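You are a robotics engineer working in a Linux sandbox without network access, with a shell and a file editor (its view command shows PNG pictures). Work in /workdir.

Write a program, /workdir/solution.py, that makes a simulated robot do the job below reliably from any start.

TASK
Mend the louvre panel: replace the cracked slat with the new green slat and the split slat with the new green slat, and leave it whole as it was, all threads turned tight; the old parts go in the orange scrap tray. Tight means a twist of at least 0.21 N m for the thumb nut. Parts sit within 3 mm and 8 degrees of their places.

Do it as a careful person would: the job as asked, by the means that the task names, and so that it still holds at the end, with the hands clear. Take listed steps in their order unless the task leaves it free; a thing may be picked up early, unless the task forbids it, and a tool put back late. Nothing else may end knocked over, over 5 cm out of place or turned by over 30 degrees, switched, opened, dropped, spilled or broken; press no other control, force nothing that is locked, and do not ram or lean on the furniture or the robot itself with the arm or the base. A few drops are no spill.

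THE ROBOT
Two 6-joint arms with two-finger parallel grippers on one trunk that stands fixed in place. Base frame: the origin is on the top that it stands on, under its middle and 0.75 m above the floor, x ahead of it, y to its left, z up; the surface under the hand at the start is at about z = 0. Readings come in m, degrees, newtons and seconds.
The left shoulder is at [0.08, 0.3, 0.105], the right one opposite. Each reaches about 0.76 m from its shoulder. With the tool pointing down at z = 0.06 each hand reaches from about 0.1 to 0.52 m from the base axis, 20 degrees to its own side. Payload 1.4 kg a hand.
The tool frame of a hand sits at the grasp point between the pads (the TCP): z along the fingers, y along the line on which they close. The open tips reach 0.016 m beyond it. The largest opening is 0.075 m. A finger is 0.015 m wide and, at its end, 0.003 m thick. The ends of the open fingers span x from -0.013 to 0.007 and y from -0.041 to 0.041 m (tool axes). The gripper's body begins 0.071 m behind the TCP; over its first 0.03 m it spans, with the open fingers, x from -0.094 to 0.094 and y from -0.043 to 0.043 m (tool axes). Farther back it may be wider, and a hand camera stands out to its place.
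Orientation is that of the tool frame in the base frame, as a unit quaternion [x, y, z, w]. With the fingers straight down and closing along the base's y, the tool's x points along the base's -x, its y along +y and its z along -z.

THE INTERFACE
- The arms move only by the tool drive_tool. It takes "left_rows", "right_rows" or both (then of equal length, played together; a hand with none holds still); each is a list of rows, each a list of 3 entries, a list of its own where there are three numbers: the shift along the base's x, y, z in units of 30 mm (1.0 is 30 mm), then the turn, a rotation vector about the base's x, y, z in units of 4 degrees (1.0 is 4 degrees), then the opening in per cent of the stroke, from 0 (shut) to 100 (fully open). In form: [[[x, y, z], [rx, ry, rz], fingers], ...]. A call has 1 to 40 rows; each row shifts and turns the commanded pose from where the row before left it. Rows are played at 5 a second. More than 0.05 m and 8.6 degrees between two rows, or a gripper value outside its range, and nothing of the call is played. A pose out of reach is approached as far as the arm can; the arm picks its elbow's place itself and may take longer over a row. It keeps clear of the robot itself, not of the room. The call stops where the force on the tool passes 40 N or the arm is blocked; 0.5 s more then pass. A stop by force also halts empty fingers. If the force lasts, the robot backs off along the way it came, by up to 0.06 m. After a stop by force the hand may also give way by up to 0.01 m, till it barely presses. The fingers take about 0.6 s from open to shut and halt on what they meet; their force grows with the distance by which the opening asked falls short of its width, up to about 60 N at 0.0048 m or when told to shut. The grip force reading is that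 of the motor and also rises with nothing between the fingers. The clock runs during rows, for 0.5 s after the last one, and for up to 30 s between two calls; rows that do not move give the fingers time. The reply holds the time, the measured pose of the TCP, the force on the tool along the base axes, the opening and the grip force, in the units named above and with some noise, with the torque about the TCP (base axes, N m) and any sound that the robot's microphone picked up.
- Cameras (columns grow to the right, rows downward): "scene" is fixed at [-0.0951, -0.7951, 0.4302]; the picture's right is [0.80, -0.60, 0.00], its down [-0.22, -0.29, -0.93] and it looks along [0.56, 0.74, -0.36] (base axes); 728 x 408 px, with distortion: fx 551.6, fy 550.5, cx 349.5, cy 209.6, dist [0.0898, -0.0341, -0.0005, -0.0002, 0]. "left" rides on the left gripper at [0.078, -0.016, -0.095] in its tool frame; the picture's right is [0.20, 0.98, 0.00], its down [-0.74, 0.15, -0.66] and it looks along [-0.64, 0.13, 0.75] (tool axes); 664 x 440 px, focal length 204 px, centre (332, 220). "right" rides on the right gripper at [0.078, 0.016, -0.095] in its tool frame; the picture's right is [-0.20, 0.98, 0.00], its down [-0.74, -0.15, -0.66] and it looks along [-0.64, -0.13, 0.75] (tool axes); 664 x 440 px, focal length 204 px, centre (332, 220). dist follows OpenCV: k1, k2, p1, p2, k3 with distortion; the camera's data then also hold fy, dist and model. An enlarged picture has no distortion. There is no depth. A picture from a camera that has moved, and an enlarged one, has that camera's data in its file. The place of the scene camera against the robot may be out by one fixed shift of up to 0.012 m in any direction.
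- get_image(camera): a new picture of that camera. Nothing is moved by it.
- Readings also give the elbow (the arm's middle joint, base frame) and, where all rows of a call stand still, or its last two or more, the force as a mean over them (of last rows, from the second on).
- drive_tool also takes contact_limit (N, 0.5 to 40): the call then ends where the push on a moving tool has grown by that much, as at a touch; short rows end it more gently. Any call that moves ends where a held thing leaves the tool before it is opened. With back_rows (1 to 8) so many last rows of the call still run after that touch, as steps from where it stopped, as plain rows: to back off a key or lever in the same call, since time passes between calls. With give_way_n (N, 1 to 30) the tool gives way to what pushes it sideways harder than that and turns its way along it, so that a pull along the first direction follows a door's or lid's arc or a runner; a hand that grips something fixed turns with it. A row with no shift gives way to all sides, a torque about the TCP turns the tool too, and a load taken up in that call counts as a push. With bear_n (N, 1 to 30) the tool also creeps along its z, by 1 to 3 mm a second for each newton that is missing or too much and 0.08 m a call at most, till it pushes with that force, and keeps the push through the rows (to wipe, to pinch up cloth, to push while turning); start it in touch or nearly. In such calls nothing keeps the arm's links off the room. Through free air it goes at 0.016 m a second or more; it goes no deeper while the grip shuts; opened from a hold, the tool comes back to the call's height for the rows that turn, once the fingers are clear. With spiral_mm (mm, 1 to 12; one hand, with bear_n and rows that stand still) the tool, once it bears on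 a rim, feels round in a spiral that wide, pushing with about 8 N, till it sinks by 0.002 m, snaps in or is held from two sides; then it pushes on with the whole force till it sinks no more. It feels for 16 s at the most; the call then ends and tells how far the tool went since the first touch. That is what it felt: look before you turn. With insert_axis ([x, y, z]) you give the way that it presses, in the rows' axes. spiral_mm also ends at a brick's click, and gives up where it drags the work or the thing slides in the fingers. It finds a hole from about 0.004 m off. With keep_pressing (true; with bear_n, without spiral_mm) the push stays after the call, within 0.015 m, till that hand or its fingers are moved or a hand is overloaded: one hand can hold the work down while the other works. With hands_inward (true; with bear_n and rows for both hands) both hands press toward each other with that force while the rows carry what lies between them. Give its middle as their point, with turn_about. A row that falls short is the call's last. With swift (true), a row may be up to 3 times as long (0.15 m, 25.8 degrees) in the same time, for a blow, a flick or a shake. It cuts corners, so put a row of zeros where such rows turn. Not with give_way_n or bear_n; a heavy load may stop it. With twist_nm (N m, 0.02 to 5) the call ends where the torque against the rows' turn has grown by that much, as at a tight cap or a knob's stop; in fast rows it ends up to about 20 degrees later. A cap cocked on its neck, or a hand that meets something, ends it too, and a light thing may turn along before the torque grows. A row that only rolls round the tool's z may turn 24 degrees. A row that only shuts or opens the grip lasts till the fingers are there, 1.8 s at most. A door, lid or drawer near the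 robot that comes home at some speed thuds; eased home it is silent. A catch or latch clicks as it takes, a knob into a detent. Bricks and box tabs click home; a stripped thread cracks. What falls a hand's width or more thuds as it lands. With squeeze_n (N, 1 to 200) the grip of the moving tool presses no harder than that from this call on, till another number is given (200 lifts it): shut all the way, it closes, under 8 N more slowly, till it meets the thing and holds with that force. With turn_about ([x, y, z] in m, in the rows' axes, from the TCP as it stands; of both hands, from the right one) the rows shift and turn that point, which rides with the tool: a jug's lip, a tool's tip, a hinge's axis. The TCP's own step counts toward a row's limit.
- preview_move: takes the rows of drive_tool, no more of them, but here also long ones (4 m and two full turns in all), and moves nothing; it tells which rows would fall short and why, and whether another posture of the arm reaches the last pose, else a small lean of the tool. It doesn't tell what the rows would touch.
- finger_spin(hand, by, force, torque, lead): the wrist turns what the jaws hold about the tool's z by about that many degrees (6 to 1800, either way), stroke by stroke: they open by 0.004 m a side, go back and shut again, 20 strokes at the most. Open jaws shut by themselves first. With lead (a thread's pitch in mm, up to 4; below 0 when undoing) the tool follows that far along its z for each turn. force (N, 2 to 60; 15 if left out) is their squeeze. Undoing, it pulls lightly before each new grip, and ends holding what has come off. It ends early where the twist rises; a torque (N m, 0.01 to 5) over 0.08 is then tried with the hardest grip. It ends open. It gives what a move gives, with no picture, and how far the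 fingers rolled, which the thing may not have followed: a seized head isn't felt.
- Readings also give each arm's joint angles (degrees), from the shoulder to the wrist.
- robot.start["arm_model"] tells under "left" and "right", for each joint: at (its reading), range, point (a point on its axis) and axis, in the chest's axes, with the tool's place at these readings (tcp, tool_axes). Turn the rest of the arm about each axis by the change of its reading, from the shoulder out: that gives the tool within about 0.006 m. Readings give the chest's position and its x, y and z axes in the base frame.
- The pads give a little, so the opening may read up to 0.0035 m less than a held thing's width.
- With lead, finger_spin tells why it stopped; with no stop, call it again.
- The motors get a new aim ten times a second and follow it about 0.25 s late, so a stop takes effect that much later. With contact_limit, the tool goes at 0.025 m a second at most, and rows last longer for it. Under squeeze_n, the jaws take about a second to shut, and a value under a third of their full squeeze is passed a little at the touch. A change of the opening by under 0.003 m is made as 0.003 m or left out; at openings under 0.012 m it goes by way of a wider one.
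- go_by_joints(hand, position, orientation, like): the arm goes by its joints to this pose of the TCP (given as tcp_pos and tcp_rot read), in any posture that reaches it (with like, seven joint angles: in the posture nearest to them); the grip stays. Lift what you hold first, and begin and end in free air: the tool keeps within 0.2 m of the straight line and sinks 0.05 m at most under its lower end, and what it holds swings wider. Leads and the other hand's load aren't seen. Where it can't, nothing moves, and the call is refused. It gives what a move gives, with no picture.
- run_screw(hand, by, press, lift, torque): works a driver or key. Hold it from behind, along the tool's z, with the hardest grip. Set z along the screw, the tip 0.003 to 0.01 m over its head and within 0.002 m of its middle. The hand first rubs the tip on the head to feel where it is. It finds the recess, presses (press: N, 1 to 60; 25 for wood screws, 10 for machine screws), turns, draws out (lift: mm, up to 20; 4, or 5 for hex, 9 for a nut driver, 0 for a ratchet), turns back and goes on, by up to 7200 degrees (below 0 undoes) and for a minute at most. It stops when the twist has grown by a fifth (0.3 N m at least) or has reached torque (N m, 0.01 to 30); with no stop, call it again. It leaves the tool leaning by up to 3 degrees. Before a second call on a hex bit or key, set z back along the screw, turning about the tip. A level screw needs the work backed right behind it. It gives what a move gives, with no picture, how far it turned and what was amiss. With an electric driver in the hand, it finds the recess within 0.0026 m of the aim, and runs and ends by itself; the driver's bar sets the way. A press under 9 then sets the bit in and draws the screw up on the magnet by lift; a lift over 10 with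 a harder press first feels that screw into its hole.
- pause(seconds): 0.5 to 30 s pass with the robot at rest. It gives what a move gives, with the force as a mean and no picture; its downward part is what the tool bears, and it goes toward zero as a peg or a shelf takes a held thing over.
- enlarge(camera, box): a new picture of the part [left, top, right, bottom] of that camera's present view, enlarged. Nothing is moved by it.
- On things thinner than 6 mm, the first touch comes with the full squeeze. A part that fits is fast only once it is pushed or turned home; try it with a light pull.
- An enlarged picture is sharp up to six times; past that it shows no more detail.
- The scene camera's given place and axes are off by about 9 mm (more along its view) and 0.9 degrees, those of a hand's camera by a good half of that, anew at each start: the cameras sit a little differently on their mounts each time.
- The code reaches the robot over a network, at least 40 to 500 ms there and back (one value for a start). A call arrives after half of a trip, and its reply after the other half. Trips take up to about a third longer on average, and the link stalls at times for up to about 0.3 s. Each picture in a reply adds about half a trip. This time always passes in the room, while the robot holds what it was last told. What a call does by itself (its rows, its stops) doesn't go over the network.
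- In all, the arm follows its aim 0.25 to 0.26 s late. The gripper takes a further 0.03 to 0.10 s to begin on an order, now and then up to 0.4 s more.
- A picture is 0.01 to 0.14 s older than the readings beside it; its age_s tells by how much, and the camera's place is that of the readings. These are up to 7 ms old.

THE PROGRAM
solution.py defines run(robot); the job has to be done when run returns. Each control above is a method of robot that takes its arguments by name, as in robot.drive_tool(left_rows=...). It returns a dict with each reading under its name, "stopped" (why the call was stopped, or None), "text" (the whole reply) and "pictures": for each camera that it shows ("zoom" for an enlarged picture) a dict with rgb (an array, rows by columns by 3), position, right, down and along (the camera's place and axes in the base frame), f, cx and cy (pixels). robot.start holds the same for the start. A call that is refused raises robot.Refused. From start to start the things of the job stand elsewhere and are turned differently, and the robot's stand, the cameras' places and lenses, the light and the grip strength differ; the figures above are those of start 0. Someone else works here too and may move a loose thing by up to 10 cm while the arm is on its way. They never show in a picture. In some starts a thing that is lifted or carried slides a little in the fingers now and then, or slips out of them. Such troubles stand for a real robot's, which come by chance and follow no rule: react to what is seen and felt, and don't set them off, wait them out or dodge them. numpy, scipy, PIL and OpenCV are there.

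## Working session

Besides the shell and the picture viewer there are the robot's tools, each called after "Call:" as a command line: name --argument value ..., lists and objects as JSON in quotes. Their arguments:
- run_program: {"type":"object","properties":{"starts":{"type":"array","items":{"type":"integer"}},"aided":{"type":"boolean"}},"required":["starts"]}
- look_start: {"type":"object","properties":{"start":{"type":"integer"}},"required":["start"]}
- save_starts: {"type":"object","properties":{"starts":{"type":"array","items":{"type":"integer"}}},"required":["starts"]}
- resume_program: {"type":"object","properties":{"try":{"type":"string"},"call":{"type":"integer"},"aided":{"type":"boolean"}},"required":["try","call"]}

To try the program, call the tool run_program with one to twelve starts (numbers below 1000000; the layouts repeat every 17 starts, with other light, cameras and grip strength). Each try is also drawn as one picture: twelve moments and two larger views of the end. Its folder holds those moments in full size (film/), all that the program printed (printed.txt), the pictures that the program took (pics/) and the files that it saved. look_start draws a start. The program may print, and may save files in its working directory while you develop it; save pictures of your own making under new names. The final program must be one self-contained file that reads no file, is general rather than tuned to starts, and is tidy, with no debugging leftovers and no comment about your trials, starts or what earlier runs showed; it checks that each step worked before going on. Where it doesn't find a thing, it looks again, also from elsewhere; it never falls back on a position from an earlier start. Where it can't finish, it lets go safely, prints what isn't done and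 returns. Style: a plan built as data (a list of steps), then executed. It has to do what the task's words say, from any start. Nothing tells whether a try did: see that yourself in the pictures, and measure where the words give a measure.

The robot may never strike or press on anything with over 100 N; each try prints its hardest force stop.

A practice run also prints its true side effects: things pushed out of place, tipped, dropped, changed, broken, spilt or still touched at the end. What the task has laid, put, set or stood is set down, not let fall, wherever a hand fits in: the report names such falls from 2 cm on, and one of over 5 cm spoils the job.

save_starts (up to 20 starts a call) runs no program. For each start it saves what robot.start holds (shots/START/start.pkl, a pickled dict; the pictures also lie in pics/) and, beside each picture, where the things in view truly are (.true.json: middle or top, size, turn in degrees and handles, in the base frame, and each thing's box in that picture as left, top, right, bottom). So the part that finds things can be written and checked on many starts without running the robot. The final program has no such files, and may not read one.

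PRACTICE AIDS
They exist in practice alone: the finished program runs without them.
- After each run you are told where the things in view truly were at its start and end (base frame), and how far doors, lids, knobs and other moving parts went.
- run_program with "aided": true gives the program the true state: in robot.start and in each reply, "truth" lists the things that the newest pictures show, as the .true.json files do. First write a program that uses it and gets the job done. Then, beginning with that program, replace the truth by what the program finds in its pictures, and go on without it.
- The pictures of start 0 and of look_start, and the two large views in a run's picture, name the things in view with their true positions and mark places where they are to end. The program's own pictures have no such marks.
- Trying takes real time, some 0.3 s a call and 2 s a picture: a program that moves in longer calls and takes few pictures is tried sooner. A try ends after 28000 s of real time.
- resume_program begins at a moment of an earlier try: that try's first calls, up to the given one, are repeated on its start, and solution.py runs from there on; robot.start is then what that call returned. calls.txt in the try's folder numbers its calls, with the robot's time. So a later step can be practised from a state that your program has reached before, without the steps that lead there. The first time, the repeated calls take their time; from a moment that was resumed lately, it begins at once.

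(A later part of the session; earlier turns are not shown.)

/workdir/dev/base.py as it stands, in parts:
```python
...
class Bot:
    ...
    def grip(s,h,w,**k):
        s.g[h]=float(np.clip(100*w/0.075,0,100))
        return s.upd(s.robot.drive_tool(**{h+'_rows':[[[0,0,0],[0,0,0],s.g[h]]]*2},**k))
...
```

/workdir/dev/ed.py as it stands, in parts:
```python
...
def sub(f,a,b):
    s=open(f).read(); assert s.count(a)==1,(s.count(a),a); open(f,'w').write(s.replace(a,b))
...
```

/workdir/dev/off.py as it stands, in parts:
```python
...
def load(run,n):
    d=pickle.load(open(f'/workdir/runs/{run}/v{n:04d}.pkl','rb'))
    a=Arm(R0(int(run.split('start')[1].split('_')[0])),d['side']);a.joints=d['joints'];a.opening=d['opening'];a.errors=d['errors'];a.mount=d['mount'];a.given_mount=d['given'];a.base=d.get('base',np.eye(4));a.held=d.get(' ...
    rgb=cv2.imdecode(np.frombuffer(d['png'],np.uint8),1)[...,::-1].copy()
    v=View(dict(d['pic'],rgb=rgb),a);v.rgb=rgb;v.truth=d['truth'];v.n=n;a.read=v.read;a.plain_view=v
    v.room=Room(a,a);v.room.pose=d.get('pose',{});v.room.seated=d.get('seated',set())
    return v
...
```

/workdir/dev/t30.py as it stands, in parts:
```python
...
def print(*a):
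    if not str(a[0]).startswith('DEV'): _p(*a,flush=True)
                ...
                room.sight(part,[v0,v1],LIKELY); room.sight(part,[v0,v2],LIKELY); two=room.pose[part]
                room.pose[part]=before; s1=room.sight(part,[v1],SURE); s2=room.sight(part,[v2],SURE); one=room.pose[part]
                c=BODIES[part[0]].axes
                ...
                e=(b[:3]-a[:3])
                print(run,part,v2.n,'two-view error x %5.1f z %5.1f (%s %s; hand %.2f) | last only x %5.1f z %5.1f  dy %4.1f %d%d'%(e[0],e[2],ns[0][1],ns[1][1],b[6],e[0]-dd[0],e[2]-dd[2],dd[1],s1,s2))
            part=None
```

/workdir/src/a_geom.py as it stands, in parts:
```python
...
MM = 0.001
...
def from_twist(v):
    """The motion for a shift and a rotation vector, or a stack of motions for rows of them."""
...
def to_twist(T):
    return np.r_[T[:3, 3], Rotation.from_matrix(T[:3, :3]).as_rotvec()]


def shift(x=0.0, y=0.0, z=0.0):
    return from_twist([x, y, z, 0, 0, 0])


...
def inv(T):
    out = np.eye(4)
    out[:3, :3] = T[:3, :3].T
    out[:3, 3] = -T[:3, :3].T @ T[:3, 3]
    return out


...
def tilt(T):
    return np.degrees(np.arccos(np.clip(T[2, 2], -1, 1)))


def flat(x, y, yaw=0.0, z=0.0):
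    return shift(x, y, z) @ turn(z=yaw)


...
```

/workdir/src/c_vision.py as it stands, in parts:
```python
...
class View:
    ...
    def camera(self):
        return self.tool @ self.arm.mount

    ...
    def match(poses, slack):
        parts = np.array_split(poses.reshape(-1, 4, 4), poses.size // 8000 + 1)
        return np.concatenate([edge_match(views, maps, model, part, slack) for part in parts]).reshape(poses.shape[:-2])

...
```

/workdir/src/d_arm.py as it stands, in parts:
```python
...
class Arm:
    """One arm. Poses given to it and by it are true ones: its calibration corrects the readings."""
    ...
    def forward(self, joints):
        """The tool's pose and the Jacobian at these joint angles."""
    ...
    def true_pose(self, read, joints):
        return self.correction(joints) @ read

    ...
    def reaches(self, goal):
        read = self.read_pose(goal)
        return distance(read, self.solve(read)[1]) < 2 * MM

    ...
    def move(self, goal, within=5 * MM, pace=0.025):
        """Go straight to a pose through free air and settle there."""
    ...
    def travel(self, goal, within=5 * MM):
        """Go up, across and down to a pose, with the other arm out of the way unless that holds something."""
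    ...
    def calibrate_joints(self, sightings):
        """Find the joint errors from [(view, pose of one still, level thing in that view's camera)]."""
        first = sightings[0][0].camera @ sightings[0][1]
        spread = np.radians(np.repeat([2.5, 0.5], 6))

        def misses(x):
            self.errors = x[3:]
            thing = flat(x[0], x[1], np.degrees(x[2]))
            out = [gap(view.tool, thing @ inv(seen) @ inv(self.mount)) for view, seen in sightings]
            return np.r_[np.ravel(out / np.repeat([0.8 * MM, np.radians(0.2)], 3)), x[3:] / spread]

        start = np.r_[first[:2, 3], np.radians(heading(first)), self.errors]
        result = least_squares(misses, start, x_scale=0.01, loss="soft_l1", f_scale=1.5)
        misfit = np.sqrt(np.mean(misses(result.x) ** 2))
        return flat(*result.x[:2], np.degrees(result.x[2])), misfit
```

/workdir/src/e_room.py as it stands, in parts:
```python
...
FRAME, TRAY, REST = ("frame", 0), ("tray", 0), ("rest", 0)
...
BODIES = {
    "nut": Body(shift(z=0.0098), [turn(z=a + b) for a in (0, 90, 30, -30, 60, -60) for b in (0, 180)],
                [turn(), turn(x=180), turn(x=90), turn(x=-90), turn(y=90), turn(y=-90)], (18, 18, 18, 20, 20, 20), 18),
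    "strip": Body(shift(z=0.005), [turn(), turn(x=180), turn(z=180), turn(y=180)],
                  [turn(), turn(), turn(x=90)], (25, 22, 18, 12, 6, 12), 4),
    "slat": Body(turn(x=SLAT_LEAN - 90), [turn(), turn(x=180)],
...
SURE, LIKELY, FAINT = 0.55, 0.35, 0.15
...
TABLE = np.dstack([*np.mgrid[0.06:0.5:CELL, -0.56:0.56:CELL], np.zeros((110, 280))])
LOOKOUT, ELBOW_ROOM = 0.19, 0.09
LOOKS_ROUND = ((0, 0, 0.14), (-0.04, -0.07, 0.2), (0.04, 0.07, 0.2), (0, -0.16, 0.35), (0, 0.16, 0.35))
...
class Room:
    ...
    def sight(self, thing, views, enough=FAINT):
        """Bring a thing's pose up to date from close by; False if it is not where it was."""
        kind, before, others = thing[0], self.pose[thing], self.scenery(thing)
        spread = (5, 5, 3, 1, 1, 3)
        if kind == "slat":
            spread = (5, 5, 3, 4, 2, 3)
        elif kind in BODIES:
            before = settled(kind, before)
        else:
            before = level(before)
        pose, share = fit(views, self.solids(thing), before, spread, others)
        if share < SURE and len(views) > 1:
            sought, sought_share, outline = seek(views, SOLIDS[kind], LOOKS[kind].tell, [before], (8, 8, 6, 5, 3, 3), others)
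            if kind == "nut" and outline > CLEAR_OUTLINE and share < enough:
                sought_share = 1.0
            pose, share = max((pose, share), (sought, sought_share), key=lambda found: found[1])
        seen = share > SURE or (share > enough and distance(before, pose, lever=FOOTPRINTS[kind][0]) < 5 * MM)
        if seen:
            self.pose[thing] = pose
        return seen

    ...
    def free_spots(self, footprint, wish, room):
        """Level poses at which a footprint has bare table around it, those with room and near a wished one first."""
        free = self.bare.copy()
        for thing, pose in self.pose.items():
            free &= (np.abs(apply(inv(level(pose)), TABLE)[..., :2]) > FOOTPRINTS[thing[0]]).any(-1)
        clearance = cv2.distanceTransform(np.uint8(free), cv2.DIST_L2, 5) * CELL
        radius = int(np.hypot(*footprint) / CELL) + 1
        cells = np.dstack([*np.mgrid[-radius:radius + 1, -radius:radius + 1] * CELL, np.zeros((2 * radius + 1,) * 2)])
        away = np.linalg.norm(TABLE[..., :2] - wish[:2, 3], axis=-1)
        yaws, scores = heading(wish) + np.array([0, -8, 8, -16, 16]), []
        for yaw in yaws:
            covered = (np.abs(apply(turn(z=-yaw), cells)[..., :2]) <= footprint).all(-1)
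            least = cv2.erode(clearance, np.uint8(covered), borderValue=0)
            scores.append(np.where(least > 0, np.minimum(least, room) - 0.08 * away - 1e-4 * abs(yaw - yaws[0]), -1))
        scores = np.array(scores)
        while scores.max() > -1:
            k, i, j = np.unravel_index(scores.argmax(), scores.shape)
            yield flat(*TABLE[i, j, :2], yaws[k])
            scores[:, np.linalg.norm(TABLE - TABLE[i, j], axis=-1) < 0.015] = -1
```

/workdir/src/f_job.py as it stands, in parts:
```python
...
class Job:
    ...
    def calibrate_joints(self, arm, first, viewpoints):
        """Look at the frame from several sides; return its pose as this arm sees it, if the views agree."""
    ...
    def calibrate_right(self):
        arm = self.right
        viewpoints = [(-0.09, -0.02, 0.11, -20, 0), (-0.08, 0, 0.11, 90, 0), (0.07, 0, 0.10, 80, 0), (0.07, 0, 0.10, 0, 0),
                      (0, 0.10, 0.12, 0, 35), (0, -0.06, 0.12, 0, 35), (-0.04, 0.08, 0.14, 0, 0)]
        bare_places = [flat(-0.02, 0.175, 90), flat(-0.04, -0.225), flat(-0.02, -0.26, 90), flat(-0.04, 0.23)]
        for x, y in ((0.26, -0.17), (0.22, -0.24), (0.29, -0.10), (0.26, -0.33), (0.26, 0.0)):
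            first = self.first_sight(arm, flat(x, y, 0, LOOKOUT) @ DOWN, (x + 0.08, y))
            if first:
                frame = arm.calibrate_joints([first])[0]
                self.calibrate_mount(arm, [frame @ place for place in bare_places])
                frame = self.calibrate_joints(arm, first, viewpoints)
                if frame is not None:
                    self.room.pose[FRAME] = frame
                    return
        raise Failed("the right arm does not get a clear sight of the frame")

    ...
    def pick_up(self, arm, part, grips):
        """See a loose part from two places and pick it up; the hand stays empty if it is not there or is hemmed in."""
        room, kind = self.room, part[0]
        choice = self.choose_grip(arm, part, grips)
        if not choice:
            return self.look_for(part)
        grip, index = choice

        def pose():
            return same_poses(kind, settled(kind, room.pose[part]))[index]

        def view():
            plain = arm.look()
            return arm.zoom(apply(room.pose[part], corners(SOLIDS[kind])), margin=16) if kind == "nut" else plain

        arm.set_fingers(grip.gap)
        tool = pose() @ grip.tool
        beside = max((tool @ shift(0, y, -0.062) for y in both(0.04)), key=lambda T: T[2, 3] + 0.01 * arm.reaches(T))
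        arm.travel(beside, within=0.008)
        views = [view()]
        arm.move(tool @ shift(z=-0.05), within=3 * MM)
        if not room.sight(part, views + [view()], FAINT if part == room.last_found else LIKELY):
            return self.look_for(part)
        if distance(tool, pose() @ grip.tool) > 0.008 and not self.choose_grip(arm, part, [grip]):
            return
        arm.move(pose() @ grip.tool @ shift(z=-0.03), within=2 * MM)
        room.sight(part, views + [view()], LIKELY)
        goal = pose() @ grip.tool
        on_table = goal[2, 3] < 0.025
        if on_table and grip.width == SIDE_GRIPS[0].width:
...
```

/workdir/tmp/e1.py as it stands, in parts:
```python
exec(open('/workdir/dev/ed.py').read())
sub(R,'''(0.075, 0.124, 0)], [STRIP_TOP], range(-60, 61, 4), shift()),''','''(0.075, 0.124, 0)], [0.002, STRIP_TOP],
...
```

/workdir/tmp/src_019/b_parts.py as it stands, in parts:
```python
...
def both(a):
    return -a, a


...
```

```bash
cd /workdir && rm -rf tmp/src_023 && cp -r src tmp/src_023 && cat dev/ed.py && cat > tmp/e.py <<'E'
exec(open('/workdir/dev/ed.py').read())
sub(R,'if share < SURE and len(views) > 1:','if share < SURE and kind in BODIES:')
sub(J,'''        beside = max((tool @ shift(0, y, -0.062) for y in both(0.04)), key=lambda T: T[2, 3] + 0.01 * arm.reaches(T))
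        arm.travel(beside, within=0.008)
        views = [view()]
        arm.move(tool @ shift(z=-0.05), within=3 * MM)
''','''        if kind == "slat" or tilt(pose()) > BODIES[kind].flat:
            beside = max((tool @ shift(0, y, -0.062) for y in both(0.04)), key=lambda T: T[2, 3] + 0.01 * arm.reaches(T))
            arm.travel(beside, within=0.008)
            views = [view()]
            arm.move(tool @ shift(z=-0.05), within=3 * MM)
        else:
            views = []
            arm.travel(tool @ shift(z=-0.05), within=3 * MM)
''')
sub(J,'"""See a loose part from two places and pick it up; the hand stays empty if it is not there or is hemmed in."""','''"""Pick a loose part up by sight; the hand stays empty if it is not there or is hemmed in.

        One view tells how far off a level nut or strip is; anything else is also seen from beside the grip.
        """''')
sub(R,'        free = self.bare.copy()\n','        free = self.bare & (TABLE[..., 0] > self.right.pivots[0, 0] + ARM_FOOT)\n')
sub(R,'LOOKOUT, ELBOW_ROOM = 0.19, 0.09','LOOKOUT, ELBOW_ROOM, ARM_FOOT = 0.19, 0.09, 0.045')
E
python3 tmp/e.py
sed -e 's/room.pose\[part\]=before; s1=room.sight(part,\[v1\],SURE); s2=room.sight(part,\[v2\],SURE)/room.pose[part]=before; two_needed=tilt(settled(part[0],before))>18; s1=room.sight(part,[v0]*int(two_needed)+[v1],LIKELY); s2=room.sight(part,[v0]*int(two_needed)+[v2],LIKELY)+10*two_needed/' dev/t30.py > dev/t31.py
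(python3 dev/t31.py nut 023 019 > tmp/o1.txt &  python3 dev/t31.py nut 017 016 > tmp/o2.txt; wait); cat tmp/o1.txt tmp/o2.txt | sed 's/two-view error//; s/_start/ /' | awk '{print $1,$2,$4,$5,"|",$(NF-6),$(NF-5),$(NF-4),$(NF-3),$NF}' | paste - - -
```

```text
G,B,V,A,R,J,P=['/workdir/src/'+n+'.py' for n in('a_geom','b_parts','c_vision','d_arm','e_room','f_job','g_plan')]
def sub(f,a,b):
    s=open(f).read(); assert s.count(a)==1,(s.count(a),a); open(f,'w').write(s.replace(a,b))
def between(f,a,b,new):
    s=open(f).read(); assert s.count(a)==1,(s.count(a),a); i=s.index(a); j=s.index(b,i); open(f,'w').write(s[:i]+new+s[j:])
019 2 1) 341 | x 0.8 z -0.2 11	019 2 1) 1174 | x -1.6 z 0.5 11	019 2 1) 1212 | x -1.2 z 0.4 11
019 2 -1) 1345 | x 0.2 z 0.3 11	019 34 1) 240 | x 4.9 z -7.6 111	019 34 1) 768 | x -2.1 z 0.4 11
019 34 -1) 978 | x -1.0 z -0.7 11	019 35 1) 914 | x -0.6 z 0.2 11	019 35 1) 951 | x 0.3 z 0.6 11
019 35 -1) 1087 | x 0.4 z -0.7 11	019 37 -1) 149 | x 0.6 z 0.4 11	019 37 1) 772 | x -0.3 z 0.1 11
019 37 -1) 978 | x 0.0 z 0.0 11	019 39 1) 267 | x 0.8 z 0.9 11	019 39 1) 1030 | x -0.2 z -0.0 11
019 39 1) 1066 | x 1.6 z -0.2 11	019 39 -1) 1197 | x 0.3 z 0.6 11	019 41 -1) 155 | x -0.7 z 1.0 11
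019 41 1) 1017 | x -0.8 z 0.1 11	019 42 1) 796 | x -0.4 z 0.1 11	019 42 1) 833 | x -1.7 z 0.9 11
019 42 -1) 969 | x -0.2 z 0.3 11	019 44 1) 725 | x -0.1 z 1.1 11	019 44 -1) 860 | x -0.5 z -0.3 11
019 46 1) 866 | x -0.1 z -0.6 11	019 46 1) 903 | x -0.4 z 0.5 11	019 46 -1) 1058 | x -0.6 z 0.9 11
019 48 1) 789 | x -2.1 z -0.0 11	019 48 -1) 930 | x -0.6 z -0.1 11	023 20 1) 721 | x -2.5 z 1.6 11
023 20 -1) 858 | x -0.3 z 0.3 11	023 33 1) 739 | x -0.4 z 0.2 11	023 33 -1) 884 | x -0.3 z 0.5 11
023 34 1) 748 | x -0.9 z -0.2 11	023 34 -1) 941 | x -0.7 z -0.1 11	023 37 1) 720 | x 0.5 z -0.1 11
023 37 -1) 930 | x 0.7 z 0.6 11	023 41 1) 720 | x -1.3 z 0.5 11	023 41 -1) 869 | x -0.1 z -0.5 11
023 47 1) 699 | x -1.2 z 0.2 11	023 47 -1) 871 | x -0.5 z 0.9 11	023 50 1) 753 | x -2.5 z 0.3 11
023 50 -1) 904 | x -0.5 z 0.4 11	023 52 1) 777 | x -2.0 z 0.1 11	023 52 -1) 911 | x -0.3 z 0.4 11
023 56 1) 701 | x -1.1 z 0.8 11	023 56 -1) 845 | x 0.1 z 0.3 11	023 59 1) 722 | x -2.4 z 0.5 11
023 59 -1) 881 | x 0.3 z 0.7 11	023 62 1) 855 | x -1.9 z -0.0 11	023 62 -1) 997 | x -0.5 z -0.6 11
023 7 1) 252 | x 0.8 z -0.1 11	023 7 1) 776 | x -2.0 z 1.1 11	023 7 -1) 916 | x -0.1 z 0.2 11
017 34 1) 236 | x -0.9 z 0.0 11	017 34 1) 771 | x -1.8 z 0.5 11	017 34 -1) 909 | x -1.0 z 0.1 11
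017 36 1) 805 | x -1.4 z -0.3 11	017 36 1) 853 | x -0.4 z 0.1 11	017 36 -1) 984 | x -0.8 z 0.5 11
017 37 1) 750 | x -0.1 z 0.1 11	017 37 -1) 880 | x 1.1 z 0.3 11	017 38 -1) 147 | x -0.3 z 1.1 11
017 38 1) 279 | x -1.3 z 0.9 11	017 39 1) 856 | x -1.3 z 0.5 11	017 39 1) 1019 | x -0.2 z -1.2 11
017 39 -1) 1146 | x 0.4 z -0.1 11	017 40 1) 905 | x 0.7 z 0.2 11	017 40 -1) 1043 | x -0.7 z 1.2 11
017 41 -1) 148 | x -0.2 z 0.3 11	017 42 1) 868 | x -1.5 z 0.2 11	017 42 -1) 997 | x 0.2 z 0.6 11
017 44 1) 1002 | x 0.5 z 0.3 11	017 44 -1) 1131 | x -1.1 z -0.5 11	
```

```bash
cd /workdir && cat > tmp/t.py <<'E'
exec(open('/workdir/dev/off.py').read())
for d in sorted(glob.glob('/workdir/runs/023*')+glob.glob('/workdir/runs/019*')+glob.glob('/workdir/runs/017*')):
    run=d.split('/')[-1]
    fs=sorted(glob.glob(d+'/state_*.pkl')); st=pickle.load(open(fs[1],'rb'))
    n=int(fs[1][-8:-4]); v=pickle.load(open(d+'/v%04d.pkl'%n,'rb'))
    if FRAME not in st['room']['pose']: continue
    F=st['room']['pose'][FRAME]; t=np.mean([t['centre'] for t in v['truth'] if 'strip' in t['name']],0)
    print(run,((F[:3,3]-t)*1000).round(0)[:2],np.degrees(st['arms']['right']['errors']).round(1))
E
python3 tmp/t.py
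```

```text
017_start34 [-5. -0.] [-0.2 -0.   0.3  0.8 -0.8 -0.6 -0.1  0.  -0.   0.1 -0.2 -0. ]
017_start35 [2. 4.] [-0.2  0.   0.1 -0.7 -1.4  2.6 -0.1  0.1  0.   0.2 -0.  -0.1]
017_start36 [ 0. -3.] [-0.2 -0.1  0.3 -0.1  0.4 -0.  -0.1  0.1 -0.   0.  -0.  -0. ]
017_start37 [-11.   1.] [-0.2 -0.1  0.9  1.8 -0.6  0.6 -0.1  0.1 -0.1  0.1 -0.2 -0. ]
017_start38 [-8. -3.] [-0.  -0.1  0.5  1.8  0.8 -1.7 -0.   0.1  0.1  0.4  0.4  0. ]
017_start39 [ 1. -6.] [-0.1  0.1  0.   0.3  2.2 -0.8 -0.2  0.1  0.   0.2  0.1  0.1]
017_start40 [26. -3.] [-0.1  0.  -0.8 -5.3  0.2 -2.2 -0.   0.2  0.   0.  -0.1 -0. ]
017_start41 [7. 3.] [ 0.   0.3 -0.3 -1.1 -0.2  3.6 -0.1  0.1  0.1  0.1  0.  -0.1]
017_start42 [ 8. -5.] [-0.  -0.2 -0.  -1.9  1.5 -2.  -0.2  0.2  0.  -0.  -0.1 -0. ]
017_start43 [1. 6.] [-0.1  0.1  0.  -0.5 -2.3  1.6  0.  -0.1  0.1  0.   0.4  0. ]
017_start44 [8. 0.] [-0.  -0.  -0.1 -1.9 -0.5 -0.7 -0.2  0.2  0.  -0.  -0.1 -0. ]
017_start46 [20. -5.] [-0.1 -0.3 -0.  -4.6  1.  -2.6 -0.1  0.2 -0.  -0.2 -0.3 -0. ]
019_start2 [-1. -1.] [-0.1 -0.1  0.3 -0.   0.1 -0.4 -0.1  0.1  0.  -0.  -0.1 -0. ]
019_start34 [-5. -0.] [-0.2  0.   0.3  0.9 -0.8 -0.6 -0.1  0.1  0.   0.2 -0.2 -0. ]
019_start35 [2. 4.] [-0.2 -0.   0.1 -0.7 -1.4  2.5 -0.2  0.  -0.   0.2 -0.  -0.1]
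019_start37 [-11.   1.] [-0.2 -0.1  0.7  1.9 -0.6  0.6 -0.1  0.1 -0.1  0.  -0.1 -0.1]
019_start39 [ 1. -6.] [-0.   0.1  0.1  0.3  2.2 -0.8 -0.1  0.1 -0.   0.1  0.1 -0. ]
019_start41 [7. 3.] [-0.   0.3 -0.3 -1.1 -0.2  3.6 -0.1  0.   0.   0.1 -0.  -0.1]
019_start42 [ 8. -5.] [-0.  -0.2 -0.  -1.8  1.5 -2.  -0.1  0.2 -0.  -0.  -0.1 -0.1]
019_start44 [8. 0.] [-0.  -0.1  0.  -1.9 -0.5 -0.7 -0.1  0.2 -0.  -0.1 -0.1 -0.1]
019_start46 [20. -5.] [-0.  -0.3 -0.1 -4.5  1.  -2.6 -0.1  0.1 -0.  -0.2 -0.3 -0.1]
019_start47 [1. 3.] [-0.2  0.1  0.1 -0.5 -2.1 -0.8 -0.1  0.   0.   0.1  0.1 -0.1]
019_start48 [ 2. -5.] [-0.2 -0.4  0.4 -0.7  1.  -3.  -0.1  0.1  0.1  0.2 -0.1 -0. ]
019_start7 [7. 3.] [-0.1  0.7 -0.9 -0.5 -0.7  3.1 -0.2  0.   0.1  0.   0.1 -0.1]
023_start20 [-9.  1.] [-0.1 -0.2  0.7  1.4 -0.3  0.4 -0.1  0.4  0.1  0.1 -0.1  0. ]
023_start33 [25.  3.] [-0.   0.1 -0.6 -5.4  0.   3.  -0.1  0.2  0.  -0.1 -0.4 -0. ]
023_start34 [-5. -0.] [-0.2 -0.   0.3  0.8 -0.8 -0.6 -0.1  0.1  0.   0.2 -0.2 -0. ]
023_start37 [-11.   1.] [-0.1 -0.2  0.9  1.9 -0.6  0.5 -0.   0.2 -0.1  0.1 -0.2 -0. ]
023_start41 [7. 3.] [-0.   0.3 -0.3 -1.1 -0.2  3.6 -0.1  0.   0.   0.  -0.  -0.1]
023_start47 [1. 4.] [-0.1  0.1  0.  -0.4 -2.1 -0.9 -0.   0.1  0.1  0.1  0.1 -0. ]
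023_start50 [26.  3.] [ 0.   0.1 -0.7 -5.4  0.   3.  -0.1  0.3 -0.  -0.1 -0.4 -0.1]
023_start52 [2. 4.] [-0.2  0.   0.  -0.7 -1.5  2.7 -0.1  0.1  0.1  0.1 -0.1 -0.1]
023_start56 [ 2. -7.] [-0.2  0.1 -0.2  0.4  2.5 -0.5 -0.   0.1 -0.   0.1  0.1  0. ]
023_start59 [ 9. -4.] [ 0.2 -0.5  0.2 -2.3  1.5 -1.9 -0.1  0.3 -0.  -0.1 -0.1 -0. ]
023_start62 [-10.   1.] [ 0.1 -0.2  0.9  1.7 -0.2 -1.4 -0.1  0.2 -0.1  0.   0.   0. ]
023_start7 [7. 3.] [-0.1  0.8 -1.  -0.5 -0.7  3.1 -0.1  0.   0.1  0.1  0.1 -0.1]
```

```bash
cd /workdir && sed -n 1,54p src/c_vision.py && cat > dev/t32.py <<'E'
exec(open('/workdir/dev/off.py').read())
import re
num=lambda s:np.array([float(x) for x in re.findall(r'-?\d+\.\d+',s)])
def variant(k):
    def correction(self,joints):
        e=self.errors[:6]+self.errors[6:]*(joints-self.model_joints)
        T=self.forward(joints+e)[0]; T0=self.forward(joints)[0]
        if k==1: T[:3,3]=self.forward(joints+e*[1,1,1,0,0,0])[0][:3,3]
        if k==2: T[:3,3]=T0[:3,3]
        return self.base@T@inv(T0)
    return correction
for run in sys.argv[1:]:
    S={}; step=0
    for l in open(f'/workdir/runs/{run}/out.txt'):
        if l.startswith('=== step'): step=int(l.split()[2])
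        m=re.match(r'   fit \[(\d+)\] (\d+) ',l)
        if m and int(m[2])>=40 and step in (0,6,7,8,9,10,11,12,13,14):
            x=num(l)
            if x[-1]>0.5: S[int(m[1])]=(step,from_twist(np.r_[x[:3]/1000,np.radians(x[3:6])]))
    V={n:load(run,n) for n in S}
    D=[(S[n][0],V[n],inv(V[n].camera)@S[n][1]) for n in S if V[n].arm.side=='right']
    arm=D[-1][1].arm
    for d in D: d[1].arm=arm
    t=np.mean([t['centre'] for t in D[3][1].truth if 'strip' in t['name']],0)
    for k in (0,1,2):
        Arm.correction=variant(k); arm.errors=np.zeros(12)
        F,mis=arm.calibrate_joints([d[1:] for d in D if d[0]==0])
        E=np.array([to_twist(d[1].camera@d[2]) for d in D if d[0]>0]); E[:,:3]*=1000; E[:,3:]=np.degrees(E[:,3:])
        print(run,k,'misfit %.2f'%mis,'gauge',((F[:3,3]-t)*1000).round(0)[:2],'sd later',E.std(0).round(1),'mean z,tilt',E.mean(0)[2:5].round(1),np.degrees(arm.errors).round(1)[:6])
    Arm.correction=variant(0)
E
(python3 dev/t32.py 023_start{50,33,37,56} > tmp/o1.txt & python3 dev/t32.py 023_start{62,59,7} 017_start40 > tmp/o2.txt; wait); cat tmp/o1.txt tmp/o2.txt
```

```text
# ---------------------------------------------------------------- pictures

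class View:
    """A picture of a hand camera, with the readings of its arm."""

    def __init__(self, picture, arm):
        self.arm = arm
        self.image = cv2.GaussianBlur(np.asarray(picture["rgb"], np.float32), (0, 0), 0.7)
        self.size = np.array(self.image.shape[1::-1])
        self.f, self.centre = picture["f"], np.array([picture["cx"], picture["cy"]])
        self.read = camera_pose(picture) @ inv(arm.given_mount)
        self.joints, self.opening = arm.joints, arm.opening

    @property
    def tool(self):
        return self.arm.true_pose(self.read, self.joints)

    @property
    def camera(self):
        return self.tool @ self.arm.mount

    def pixels(self, local):
        """Pixels of points that are given in the camera's frame."""
        return local[..., :2] / np.maximum(local[..., 2:], 1e-4) * self.f + self.centre

    def rays(self, pixels):
        return np.c_[(pixels - self.centre) / self.f, np.ones(len(pixels))]

    def inside(self, local, margin=4):
        pixels = self.pixels(local)
        return (local[:, 2] > 0.02) & (pixels > margin).all(1) & (pixels < self.size - margin).all(1)

    def sample(self, pixels):
        grid = np.float32(pixels - 0.5)
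        return cv2.remap(self.image, grid, None, cv2.INTER_LINEAR, borderMode=cv2.BORDER_REPLICATE)

    def hand(self):
        return moved(hand_solids(self.opening), self.tool)

    def colours(self, points, screens=()):
        """The colours at a grid of points in the room, and which of them are in sight."""
        camera = self.camera
        local = apply(inv(camera), points)
        seen = self.inside(local.reshape(-1, 3))
        rays = points.reshape(-1, 3)[seen] - camera[:3, 3]
        seen[seen] = cast(self.hand() + list(screens), camera[:3, 3], rays)[0] > 0.995
        return self.sample(self.pixels(local)), seen.reshape(points.shape[:-1])


def camera_pose(picture):
    T = shift(*picture["position"])
    T[:3, :3] = Rotation.from_matrix(np.c_[picture["right"], picture["down"], picture["along"]]).as_matrix()
    return T

023_start50 0 misfit 5.10 gauge [-36. 102.] sd later [2.7 1.2 0.6 0.1 0.3 0.1] mean z,tilt [-0.1 -0.   0.1] [20.9  0.  -0.6 -5.4  0.1  3.1]
023_start50 1 misfit 5.18 gauge [-33.  82.] sd later [3.8 3.4 2.4 0.1 0.3 0.1] mean z,tilt [-0.4 -0.  -0. ] [17.9  2.4 -3.2 -5.3  0.1  3. ]
023_start50 2 misfit 5.33 gauge [ 4. -6.] sd later [3.8 6.4 2.4 0.1 0.2 0.1] mean z,tilt [ 1.6 -0.   0. ] [-0.1 -2.  -2.  -2.   0.1  2.5]
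023_start33 0 misfit 5.01 gauge [-40. 106.] sd later [2.8 1.2 0.7 0.1 0.3 0.2] mean z,tilt [0.1 0.1 0.2] [21.9  0.  -0.5 -5.4  0.1  3.1]
023_start33 1 misfit 5.09 gauge [-38.  90.] sd later [4.  3.4 2.4 0.2 0.4 0.2] mean z,tilt [-0.4  0.   0.1] [19.5  2.7 -3.5 -5.2  0.2  3.1]
023_start33 2 misfit 5.26 gauge [ 4. -6.] sd later [4.1 6.4 2.7 0.2 0.2 0.2] mean z,tilt [2.  0.  0.1] [-0.  -1.9 -1.9 -1.9  0.1  2.7]
023_start37 0 misfit 4.73 gauge [-33.  38.] sd later [1.1 0.5 0.6 0.4 0.2 0.2] mean z,tilt [-0.2  0.1  0.1] [ 7.7 -0.3  1.1  1.7 -0.5  0.6]
023_start37 1 misfit 4.75 gauge [-28.  35.] sd later [1.8 1.2 1.4 0.4 0.2 0.2] mean z,tilt [-0.3  0.1  0. ] [ 7.2 -1.1  2.   1.7 -0.4  0.6]
023_start37 2 misfit 4.91 gauge [-1.  5.] sd later [1.4 3.2 1.6 0.3 0.1 0.2] mean z,tilt [1.3 0.  0.1] [-0.6  0.9  0.9  0.9 -0.4  0.2]
023_start56 0 misfit 4.89 gauge [-18.  29.] sd later [1.4 0.8 0.8 0.3 0.2 0.1] mean z,tilt [-0.4 -0.3  0.2] [ 7.7  0.2 -0.3  0.5  2.3 -0.6]
023_start56 1 misfit 4.98 gauge [-13.  21.] sd later [0.9 1.  1.7 0.2 0.2 0.1] mean z,tilt [ 0.2 -0.3  0.1] [ 4.8 -0.1  0.3  0.1  2.4 -1.2]
023_start56 2 misfit 4.96 gauge [-0.  0.] sd later [0.8 1.  1.8 0.2 0.2 0.1] mean z,tilt [ 1.  -0.3  0.1] [ 0.3  0.1  0.1  0.1  2.4 -1. ]
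023_start62 0 misfit 4.85 gauge [-27.  31.] sd later [1.6 1.1 0.9 0.3 0.5 0.2] mean z,tilt [-0.2 -0.2  0.1] [ 6.4 -0.1  0.7  1.9 -0.4 -1.6]
023_start62 1 misfit 5.08 gauge [-22.  28.] sd later [1.6 1.4 1.4 0.4 0.5 0.2] mean z,tilt [ 0.2 -0.2  0. ] [ 5.7 -1.   1.9  1.7 -0.4 -1.5]
023_start62 2 misfit 5.08 gauge [-1.  4.] sd later [1.3 3.  1.5 0.2 0.4 0.2] mean z,tilt [ 1.3 -0.2  0. ] [-0.8  0.8  0.8  0.8 -0.4 -2.2]
023_start59 0 misfit 5.14 gauge [-19.  52.] sd later [1.5 0.9 0.7 0.3 0.5 0.2] mean z,tilt [-0.1 -0.3 -0.2] [12.1 -0.4 -0.1 -2.1  1.5 -1.9]
023_start59 1 misfit 5.23 gauge [-24.  53.] sd later [1.3 1.5 2.5 0.2 0.5 0.2] mean z,tilt [-0.1 -0.2 -0.2] [11.8  0.7 -1.1 -2.3  1.5 -2.2]
023_start59 2 misfit 5.07 gauge [ 0. -2.] sd later [1.6 2.4 2.5 0.2 0.5 0.2] mean z,tilt [ 0.3 -0.3 -0.1] [-0.8 -0.8 -0.8 -0.8  1.5 -2.8]
023_start7 0 misfit 4.95 gauge [-53.  90.] sd later [0.7 0.9 0.7 0.3 0.3 0.2] mean z,tilt [-0.6 -0.1  0.1] [19.5  0.9 -1.3 -0.3 -0.6  3.1]
023_start7 1 misfit 4.93 gauge [-50.  86.] sd later [1.3 2.  1.5 0.3 0.2 0.2] mean z,tilt [-0.7 -0.2  0.1] [19.3  1.1 -1.5 -0.  -0.6  3.2]
023_start7 2 misfit 4.85 gauge [ 2. -2.] sd later [1.8 1.7 2.4 0.3 0.2 0.2] mean z,tilt [-1.  -0.2  0.1] [-0.2 -0.2 -0.2 -0.2 -0.5  2.8]
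017_start40 0 misfit 5.51 gauge [-9. 62.] sd later [0.5 0.9 0.5 0.2 0.3 0.1] mean z,tilt [-0.1  0.1 -0.2] [13.2  0.  -0.8 -5.2  0.3 -2. ]
017_start40 1 misfit 5.69 gauge [-17.  51.] sd later [0.8 3.9 3.1 0.2 0.3 0.2] mean z,tilt [ 0.  -0.  -0.1] [11.7  2.  -2.8 -5.4  0.3 -2.5]
017_start40 2 misfit 5.78 gauge [ 2. -8.] sd later [1.4 7.5 2.8 0.1 0.1 0.1] mean z,tilt [ 1.5  0.  -0.2] [-0.1 -1.9 -1.9 -1.9  0.2 -2.8]
```

```bash
cd /workdir && python3 - <<'E'
s=open('dev/t32.py').read()
s=s.replace("        return self.base@T@inv(T0)","        if k>=3: T[:3,3]-=(self.forward(self.model_joints+self.errors[:6])[0]-self.model_tool)[:3,3]*[1,1,k==3]\n        return self.base@T@inv(T0)").replace("for k in (0,1,2)","for k in (0,3,4)").replace("if x[-1]>0.5:","if x[-1]>0.5 and int(m[1])>8:")
open('dev/t32.py','w').write(s)
E
(python3 dev/t32.py 023_start{50,33,37,56} > tmp/o1.txt & python3 dev/t32.py 023_start{62,59,7} 017_start40 > tmp/o2.txt; wait); cat tmp/o1.txt tmp/o2.txt
```

```text
023_start50 0 misfit 1.00 gauge [25.  3.] sd later [2.7 0.5 0.6 0.1 0.3 0.1] mean z,tilt [-0.1  0.   0.1] [-0.   0.  -0.6 -5.5  0.   3. ]
023_start50 3 misfit 1.06 gauge [-1.  1.] sd later [2.4 0.5 0.8 0.1 0.3 0.1] mean z,tilt [0.8 0.  0. ] [ 0.1 -0.3 -0.2 -5.7  0.   3. ]
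023_start50 4 misfit 1.00 gauge [-0.  1.] sd later [2.7 0.5 0.6 0.1 0.3 0.1] mean z,tilt [-0.1  0.   0.1] [-0.   0.  -0.6 -5.5  0.   3. ]
023_start33 0 misfit 1.04 gauge [25.  3.] sd later [2.9 0.5 0.6 0.1 0.3 0.2] mean z,tilt [0.  0.1 0.1] [-0.1 -0.  -0.4 -5.5  0.   3. ]
023_start33 3 misfit 1.19 gauge [-0.  0.] sd later [2.6 0.6 1.3 0.1 0.3 0.2] mean z,tilt [1.1 0.1 0.1] [ 0.  -0.4 -0.4 -5.2  0.   3. ]
023_start33 4 misfit 1.04 gauge [0. 1.] sd later [2.9 0.5 0.6 0.1 0.3 0.2] mean z,tilt [0.  0.1 0.1] [-0.1 -0.  -0.4 -5.5  0.   3. ]
023_start37 0 misfit 0.78 gauge [-11.   1.] sd later [1.  0.5 0.6 0.4 0.2 0.2] mean z,tilt [-0.2  0.2  0.1] [-0.1 -0.1  0.8  1.9 -0.6  0.5]
023_start37 3 misfit 0.78 gauge [-0. -0.] sd later [1.  0.5 0.6 0.4 0.2 0.2] mean z,tilt [0.  0.2 0.1] [-0.1 -0.2  1.1  1.7 -0.6  0.5]
023_start37 4 misfit 0.78 gauge [-0. -0.] sd later [1.  0.5 0.6 0.4 0.2 0.2] mean z,tilt [-0.2  0.2  0.1] [-0.1 -0.1  0.8  1.9 -0.6  0.5]
023_start56 0 misfit 0.84 gauge [ 2. -7.] sd later [1.4 0.9 0.8 0.2 0.3 0.1] mean z,tilt [-0.6 -0.4  0.2] [-0.2  0.1 -0.   0.3  2.4 -0.5]
023_start56 3 misfit 0.84 gauge [3. 2.] sd later [1.3 0.9 0.8 0.2 0.3 0.1] mean z,tilt [-0.8 -0.4  0.2] [-0.2  0.1 -0.4  0.7  2.4 -0.6]
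023_start56 4 misfit 0.84 gauge [3. 2.] sd later [1.4 0.9 0.8 0.2 0.3 0.1] mean z,tilt [-0.6 -0.4  0.2] [-0.2  0.1 -0.   0.3  2.4 -0.5]
023_start62 0 misfit 0.90 gauge [-11.   1.] sd later [1.5 1.1 1.  0.3 0.5 0.2] mean z,tilt [-0.3 -0.2 -0. ] [ 0.1 -0.3  1.   1.7 -0.3 -1.4]
023_start62 3 misfit 0.91 gauge [-0.  0.] sd later [1.5 1.1 1.  0.3 0.5 0.2] mean z,tilt [-0.2 -0.2 -0. ] [ 0.1 -0.4  0.7  2.  -0.3 -1.5]
023_start62 4 misfit 0.90 gauge [-0.  0.] sd later [1.5 1.1 1.  0.3 0.5 0.2] mean z,tilt [-0.3 -0.2 -0. ] [ 0.1 -0.3  1.   1.7 -0.3 -1.4]
023_start59 0 misfit 1.02 gauge [ 9. -4.] sd later [1.3 0.8 0.6 0.3 0.5 0.2] mean z,tilt [-0.2 -0.2 -0.2] [ 0.2 -0.5  0.2 -2.3  1.4 -1.9]
023_start59 3 misfit 1.02 gauge [0. 1.] sd later [1.3 0.9 0.7 0.3 0.5 0.2] mean z,tilt [-0.5 -0.2 -0.1] [ 0.2 -0.5 -0.4 -1.8  1.4 -1.9]
023_start59 4 misfit 1.02 gauge [0. 1.] sd later [1.3 0.8 0.6 0.3 0.5 0.2] mean z,tilt [-0.2 -0.2 -0.2] [ 0.2 -0.5  0.2 -2.3  1.4 -1.9]
023_start7 0 misfit 1.01 gauge [7. 3.] sd later [0.5 0.7 0.7 0.3 0.3 0.2] mean z,tilt [-0.7 -0.   0.1] [-0.2  0.7 -0.8 -0.6 -0.7  3.1]
023_start7 3 misfit 1.07 gauge [ 1. -1.] sd later [0.8 0.6 0.8 0.3 0.3 0.3] mean z,tilt [ 0.3 -0.   0.1] [-0.1  0.4  0.  -1.2 -0.7  3.1]
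023_start7 4 misfit 1.01 gauge [ 1. -1.] sd later [0.5 0.7 0.7 0.3 0.3 0.2] mean z,tilt [-0.7 -0.   0.1] [-0.2  0.7 -0.8 -0.6 -0.7  3.1]
017_start40 0 misfit 0.73 gauge [25. -3.] sd later [0.7 0.9 0.6 0.2 0.3 0.1] mean z,tilt [-0.1  0.1 -0.1] [-0.1 -0.  -0.7 -5.3  0.2 -2. ]
017_start40 3 misfit 0.74 gauge [ 0. -1.] sd later [0.7 0.9 0.5 0.2 0.3 0.1] mean z,tilt [ 0.   0.1 -0.1] [-0.1 -0.1 -0.8 -5.1  0.2 -2.1]
017_start40 4 misfit 0.73 gauge [ 0. -1.] sd later [0.7 0.9 0.6 0.2 0.3 0.1] mean z,tilt [-0.1  0.1 -0.1] [-0.1 -0.  -0.7 -5.3  0.2 -2. ]
```

```bash
cd /workdir && cat > tmp/e.py <<'E'
exec(open('/workdir/dev/ed.py').read())
sub(A,'''        return flat(*result.x[:2], np.degrees(result.x[2])), misfit
''','''        return flat(*result.x[:2], np.degrees(result.x[2])), misfit

    def anchor(self):
        """Shift the calibration along the table, so that the hand started where it was read; return that shift."""
        self.base = shift(*(self.model_tool - self.true_pose(self.model_tool, self.model_joints))[:2, 3])
        return self.base
''')
sub(J,'''                    self.room.pose[FRAME] = frame
                    return''','''                    self.room.pose[FRAME] = arm.anchor() @ frame
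                    return''')
E
python3 tmp/e.py; for k in nut strip slat; do echo $k; for s in 34 37 47 7 41 20 33 50 52 56 59 62; do echo -n "$s: "; grep "DEV confirm ('$k" runs/023_start$s/out.txt | awk '{printf "%s ",$NF}'; echo; done; done | paste - - - - - - - - - - - - - | tr '\t' '|'; for s in 34 37 47 7 41 20 33 50 52 56 59 62; do echo -n "$s: "; awk '/^> put_in/{printf "\n   %s ",$3} /^DEV seat/{gsub(/\[/,"");printf "%s ",$5}' runs/023_start$s/out.txt | tr -d '\n' | sed "s/[(',]//g; s/   / /g"; echo; done; grep -c "look_for" runs/023*/out.txt
```

```text
nut|34: 0.58 0.54 |37: 0.54 0.51 |47: 0.54 0.56 |7: 0.57 0.56 |41: 0.56 0.56 |20: 0.54 0.56 |33: 0.58 0.61 |50: 0.52 0.53 |52: 0.54 0.55 |56: 0.55 0.53 |59: 0.58 0.54 |62: 0.54 0.50 
strip|34: 1.00 0.85 |37: 0.75 0.91 |47: 0.60 0.76 |7: 0.85 0.75 |41: 0.65 0.78 |20: 0.81 0.61 |33: 1.00 1.00 |50: 0.90 0.67 |52: 1.00 0.68 |56: 1.00 0.61 |59: 0.84 0.79 |62: 0.83 0.72 
slat|34: 0.86 0.87 0.96 0.93 1.00 0.94 0.86 0.90 |37: 0.93 0.89 0.96 0.92 0.92 0.95 1.00 0.84 |47: 1.00 1.00 1.00 0.65 1.00 1.00 1.00 1.00 |7: 0.84 1.00 0.93 0.14 1.00 0.85 0.81 0.87 0.90 |41: 0.91 0.95 0.96 0.30 1.00 0.90 1.00 0.89 0.94 |20: 1.00 1.00 1.00 0.36 0.89 0.92 1.00 1.00 0.83 |33: 0.90 0.70 0.96 0.95 0.94 0.92 0.85 1.00 |50: 0.07 1.00 0.19 1.00 0.91 0.25 1.00 1.00 0.95 0.11 1.00 0.94 |52: 1.00 1.00 1.00 1.00 1.00 1.00 1.00 1.00 |56: 0.82 0.86 0.81 0.78 0.87 1.00 0.92 0.87 |59: 1.00 1.00 1.00 1.00 1.00 1.00 1.00 1.00 |62: 0.93 0.88 0.92 0.89 0.95 0.93 0.93 0.92 
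34:  slat -0.3 -0.3  slat 0.1 0.1  strip 20.6 -0.1 -0.1  strip 1.3 1.3  nut 10.9 10.7 10.6 10.5 10.4 11.4 11.2 11.2 11.1 11.0 5.1 5.1  nut 5.9 5.9 
37:  slat 0.1 0.1  slat -0.3 -0.3  strip 22.1 -0.0 -0.0  strip 22.9 22.8 22.8 22.9 22.7 10.4 7.7 1.0 1.0  nut 11.8 11.3 11.2 11.3 11.2 11.7 11.4 11.5 11.0 11.2 11.5 11.3 11.1 11.1 11.0 5.5 5.5  nut 12.2 12.0 11.6 11.5 11.6 6.1 6.1 
47:  slat 9.7 0.3 0.3  slat -0.7 -0.7  strip 0.7 0.7  strip 23.0 23.0 9.2 1.8 1.8  nut 11.6 11.5 11.3 11.2 11.2 5.7 5.7  nut 6.5 6.5 
7:  slat 1.8 1.8  slat 8.4 -1.0 -1.0  strip -0.5 -0.5  strip 8.8 1.3 1.3  nut 5.9 5.9  nut 6.2 6.2 
41:  slat 9.5 0.8 0.8  slat -0.2 -0.2  strip 0.4 0.4  strip 2.4 2.3 2.2 2.0 2.0  nut 5.4 5.4  nut 12.7 12.6 12.6 12.5 12.5 6.4 6.4 
20:  slat 9.4 -0.2 -0.2  slat -1.7 -1.7  strip -0.3 -0.3  strip 24.2 2.3 2.2 2.1 2.0  nut 4.6 4.6  nut 6.4 6.4 
33:  slat -0.1 -0.1  slat -1.0 -1.0  strip 0.2 0.2  strip 6.8 1.2 1.2  nut 5.2 5.2  nut 6.8 6.8 
50:  slat -0.6 -0.6  slat -0.7 -0.7  strip 7.6 0.3 0.3  strip 0.2 0.2  nut 5.8 5.8  nut 6.3 6.3 
52:  slat -0.4 -0.4  slat -1.5 -1.5  strip 0.7 0.7  strip 10.3 1.7 1.7  nut 5.7 5.7  nut 7.3 7.3 
56:  slat -0.8 -0.8  slat -1.2 -1.2  strip -0.4 -0.4  strip 1.0 1.0  nut 5.6 5.6  nut 12.6 12.4 6.9 6.9 
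59:  slat 9.9 8.8 0.5 0.5  slat -1.8 -1.8  strip 22.8 23.0 22.9 22.8 8.6 0.8 0.8  strip 10.9 10.8 1.0 1.0  nut 14.5 14.4 14.3 14.3 14.2 7.7 7.7  nut 6.8 6.8 
62:  slat 9.3 -1.1 -1.1  slat -2.0 -2.0  strip 0.1 0.1  strip 13.7 1.5 1.5  nut 5.2 5.2  nut 12.9 12.6 12.4 12.4 12.3 12.2 11.9 11.8 11.7 11.7 12.5 12.2 12.1 12.1 12.2 6.0 6.0 
runs/023_start20/out.txt:1
runs/023_start33/out.txt:1
runs/023_start34/out.txt:2
runs/023_start37/out.txt:1
runs/023_start41/out.txt:1
runs/023_start47/out.txt:0
runs/023_start50/out.txt:1
runs/023_start52/out.txt:2
runs/023_start56/out.txt:0
runs/023_start59/out.txt:0
runs/023_start62/out.txt:1
runs/023_start7/out.txt:1
```

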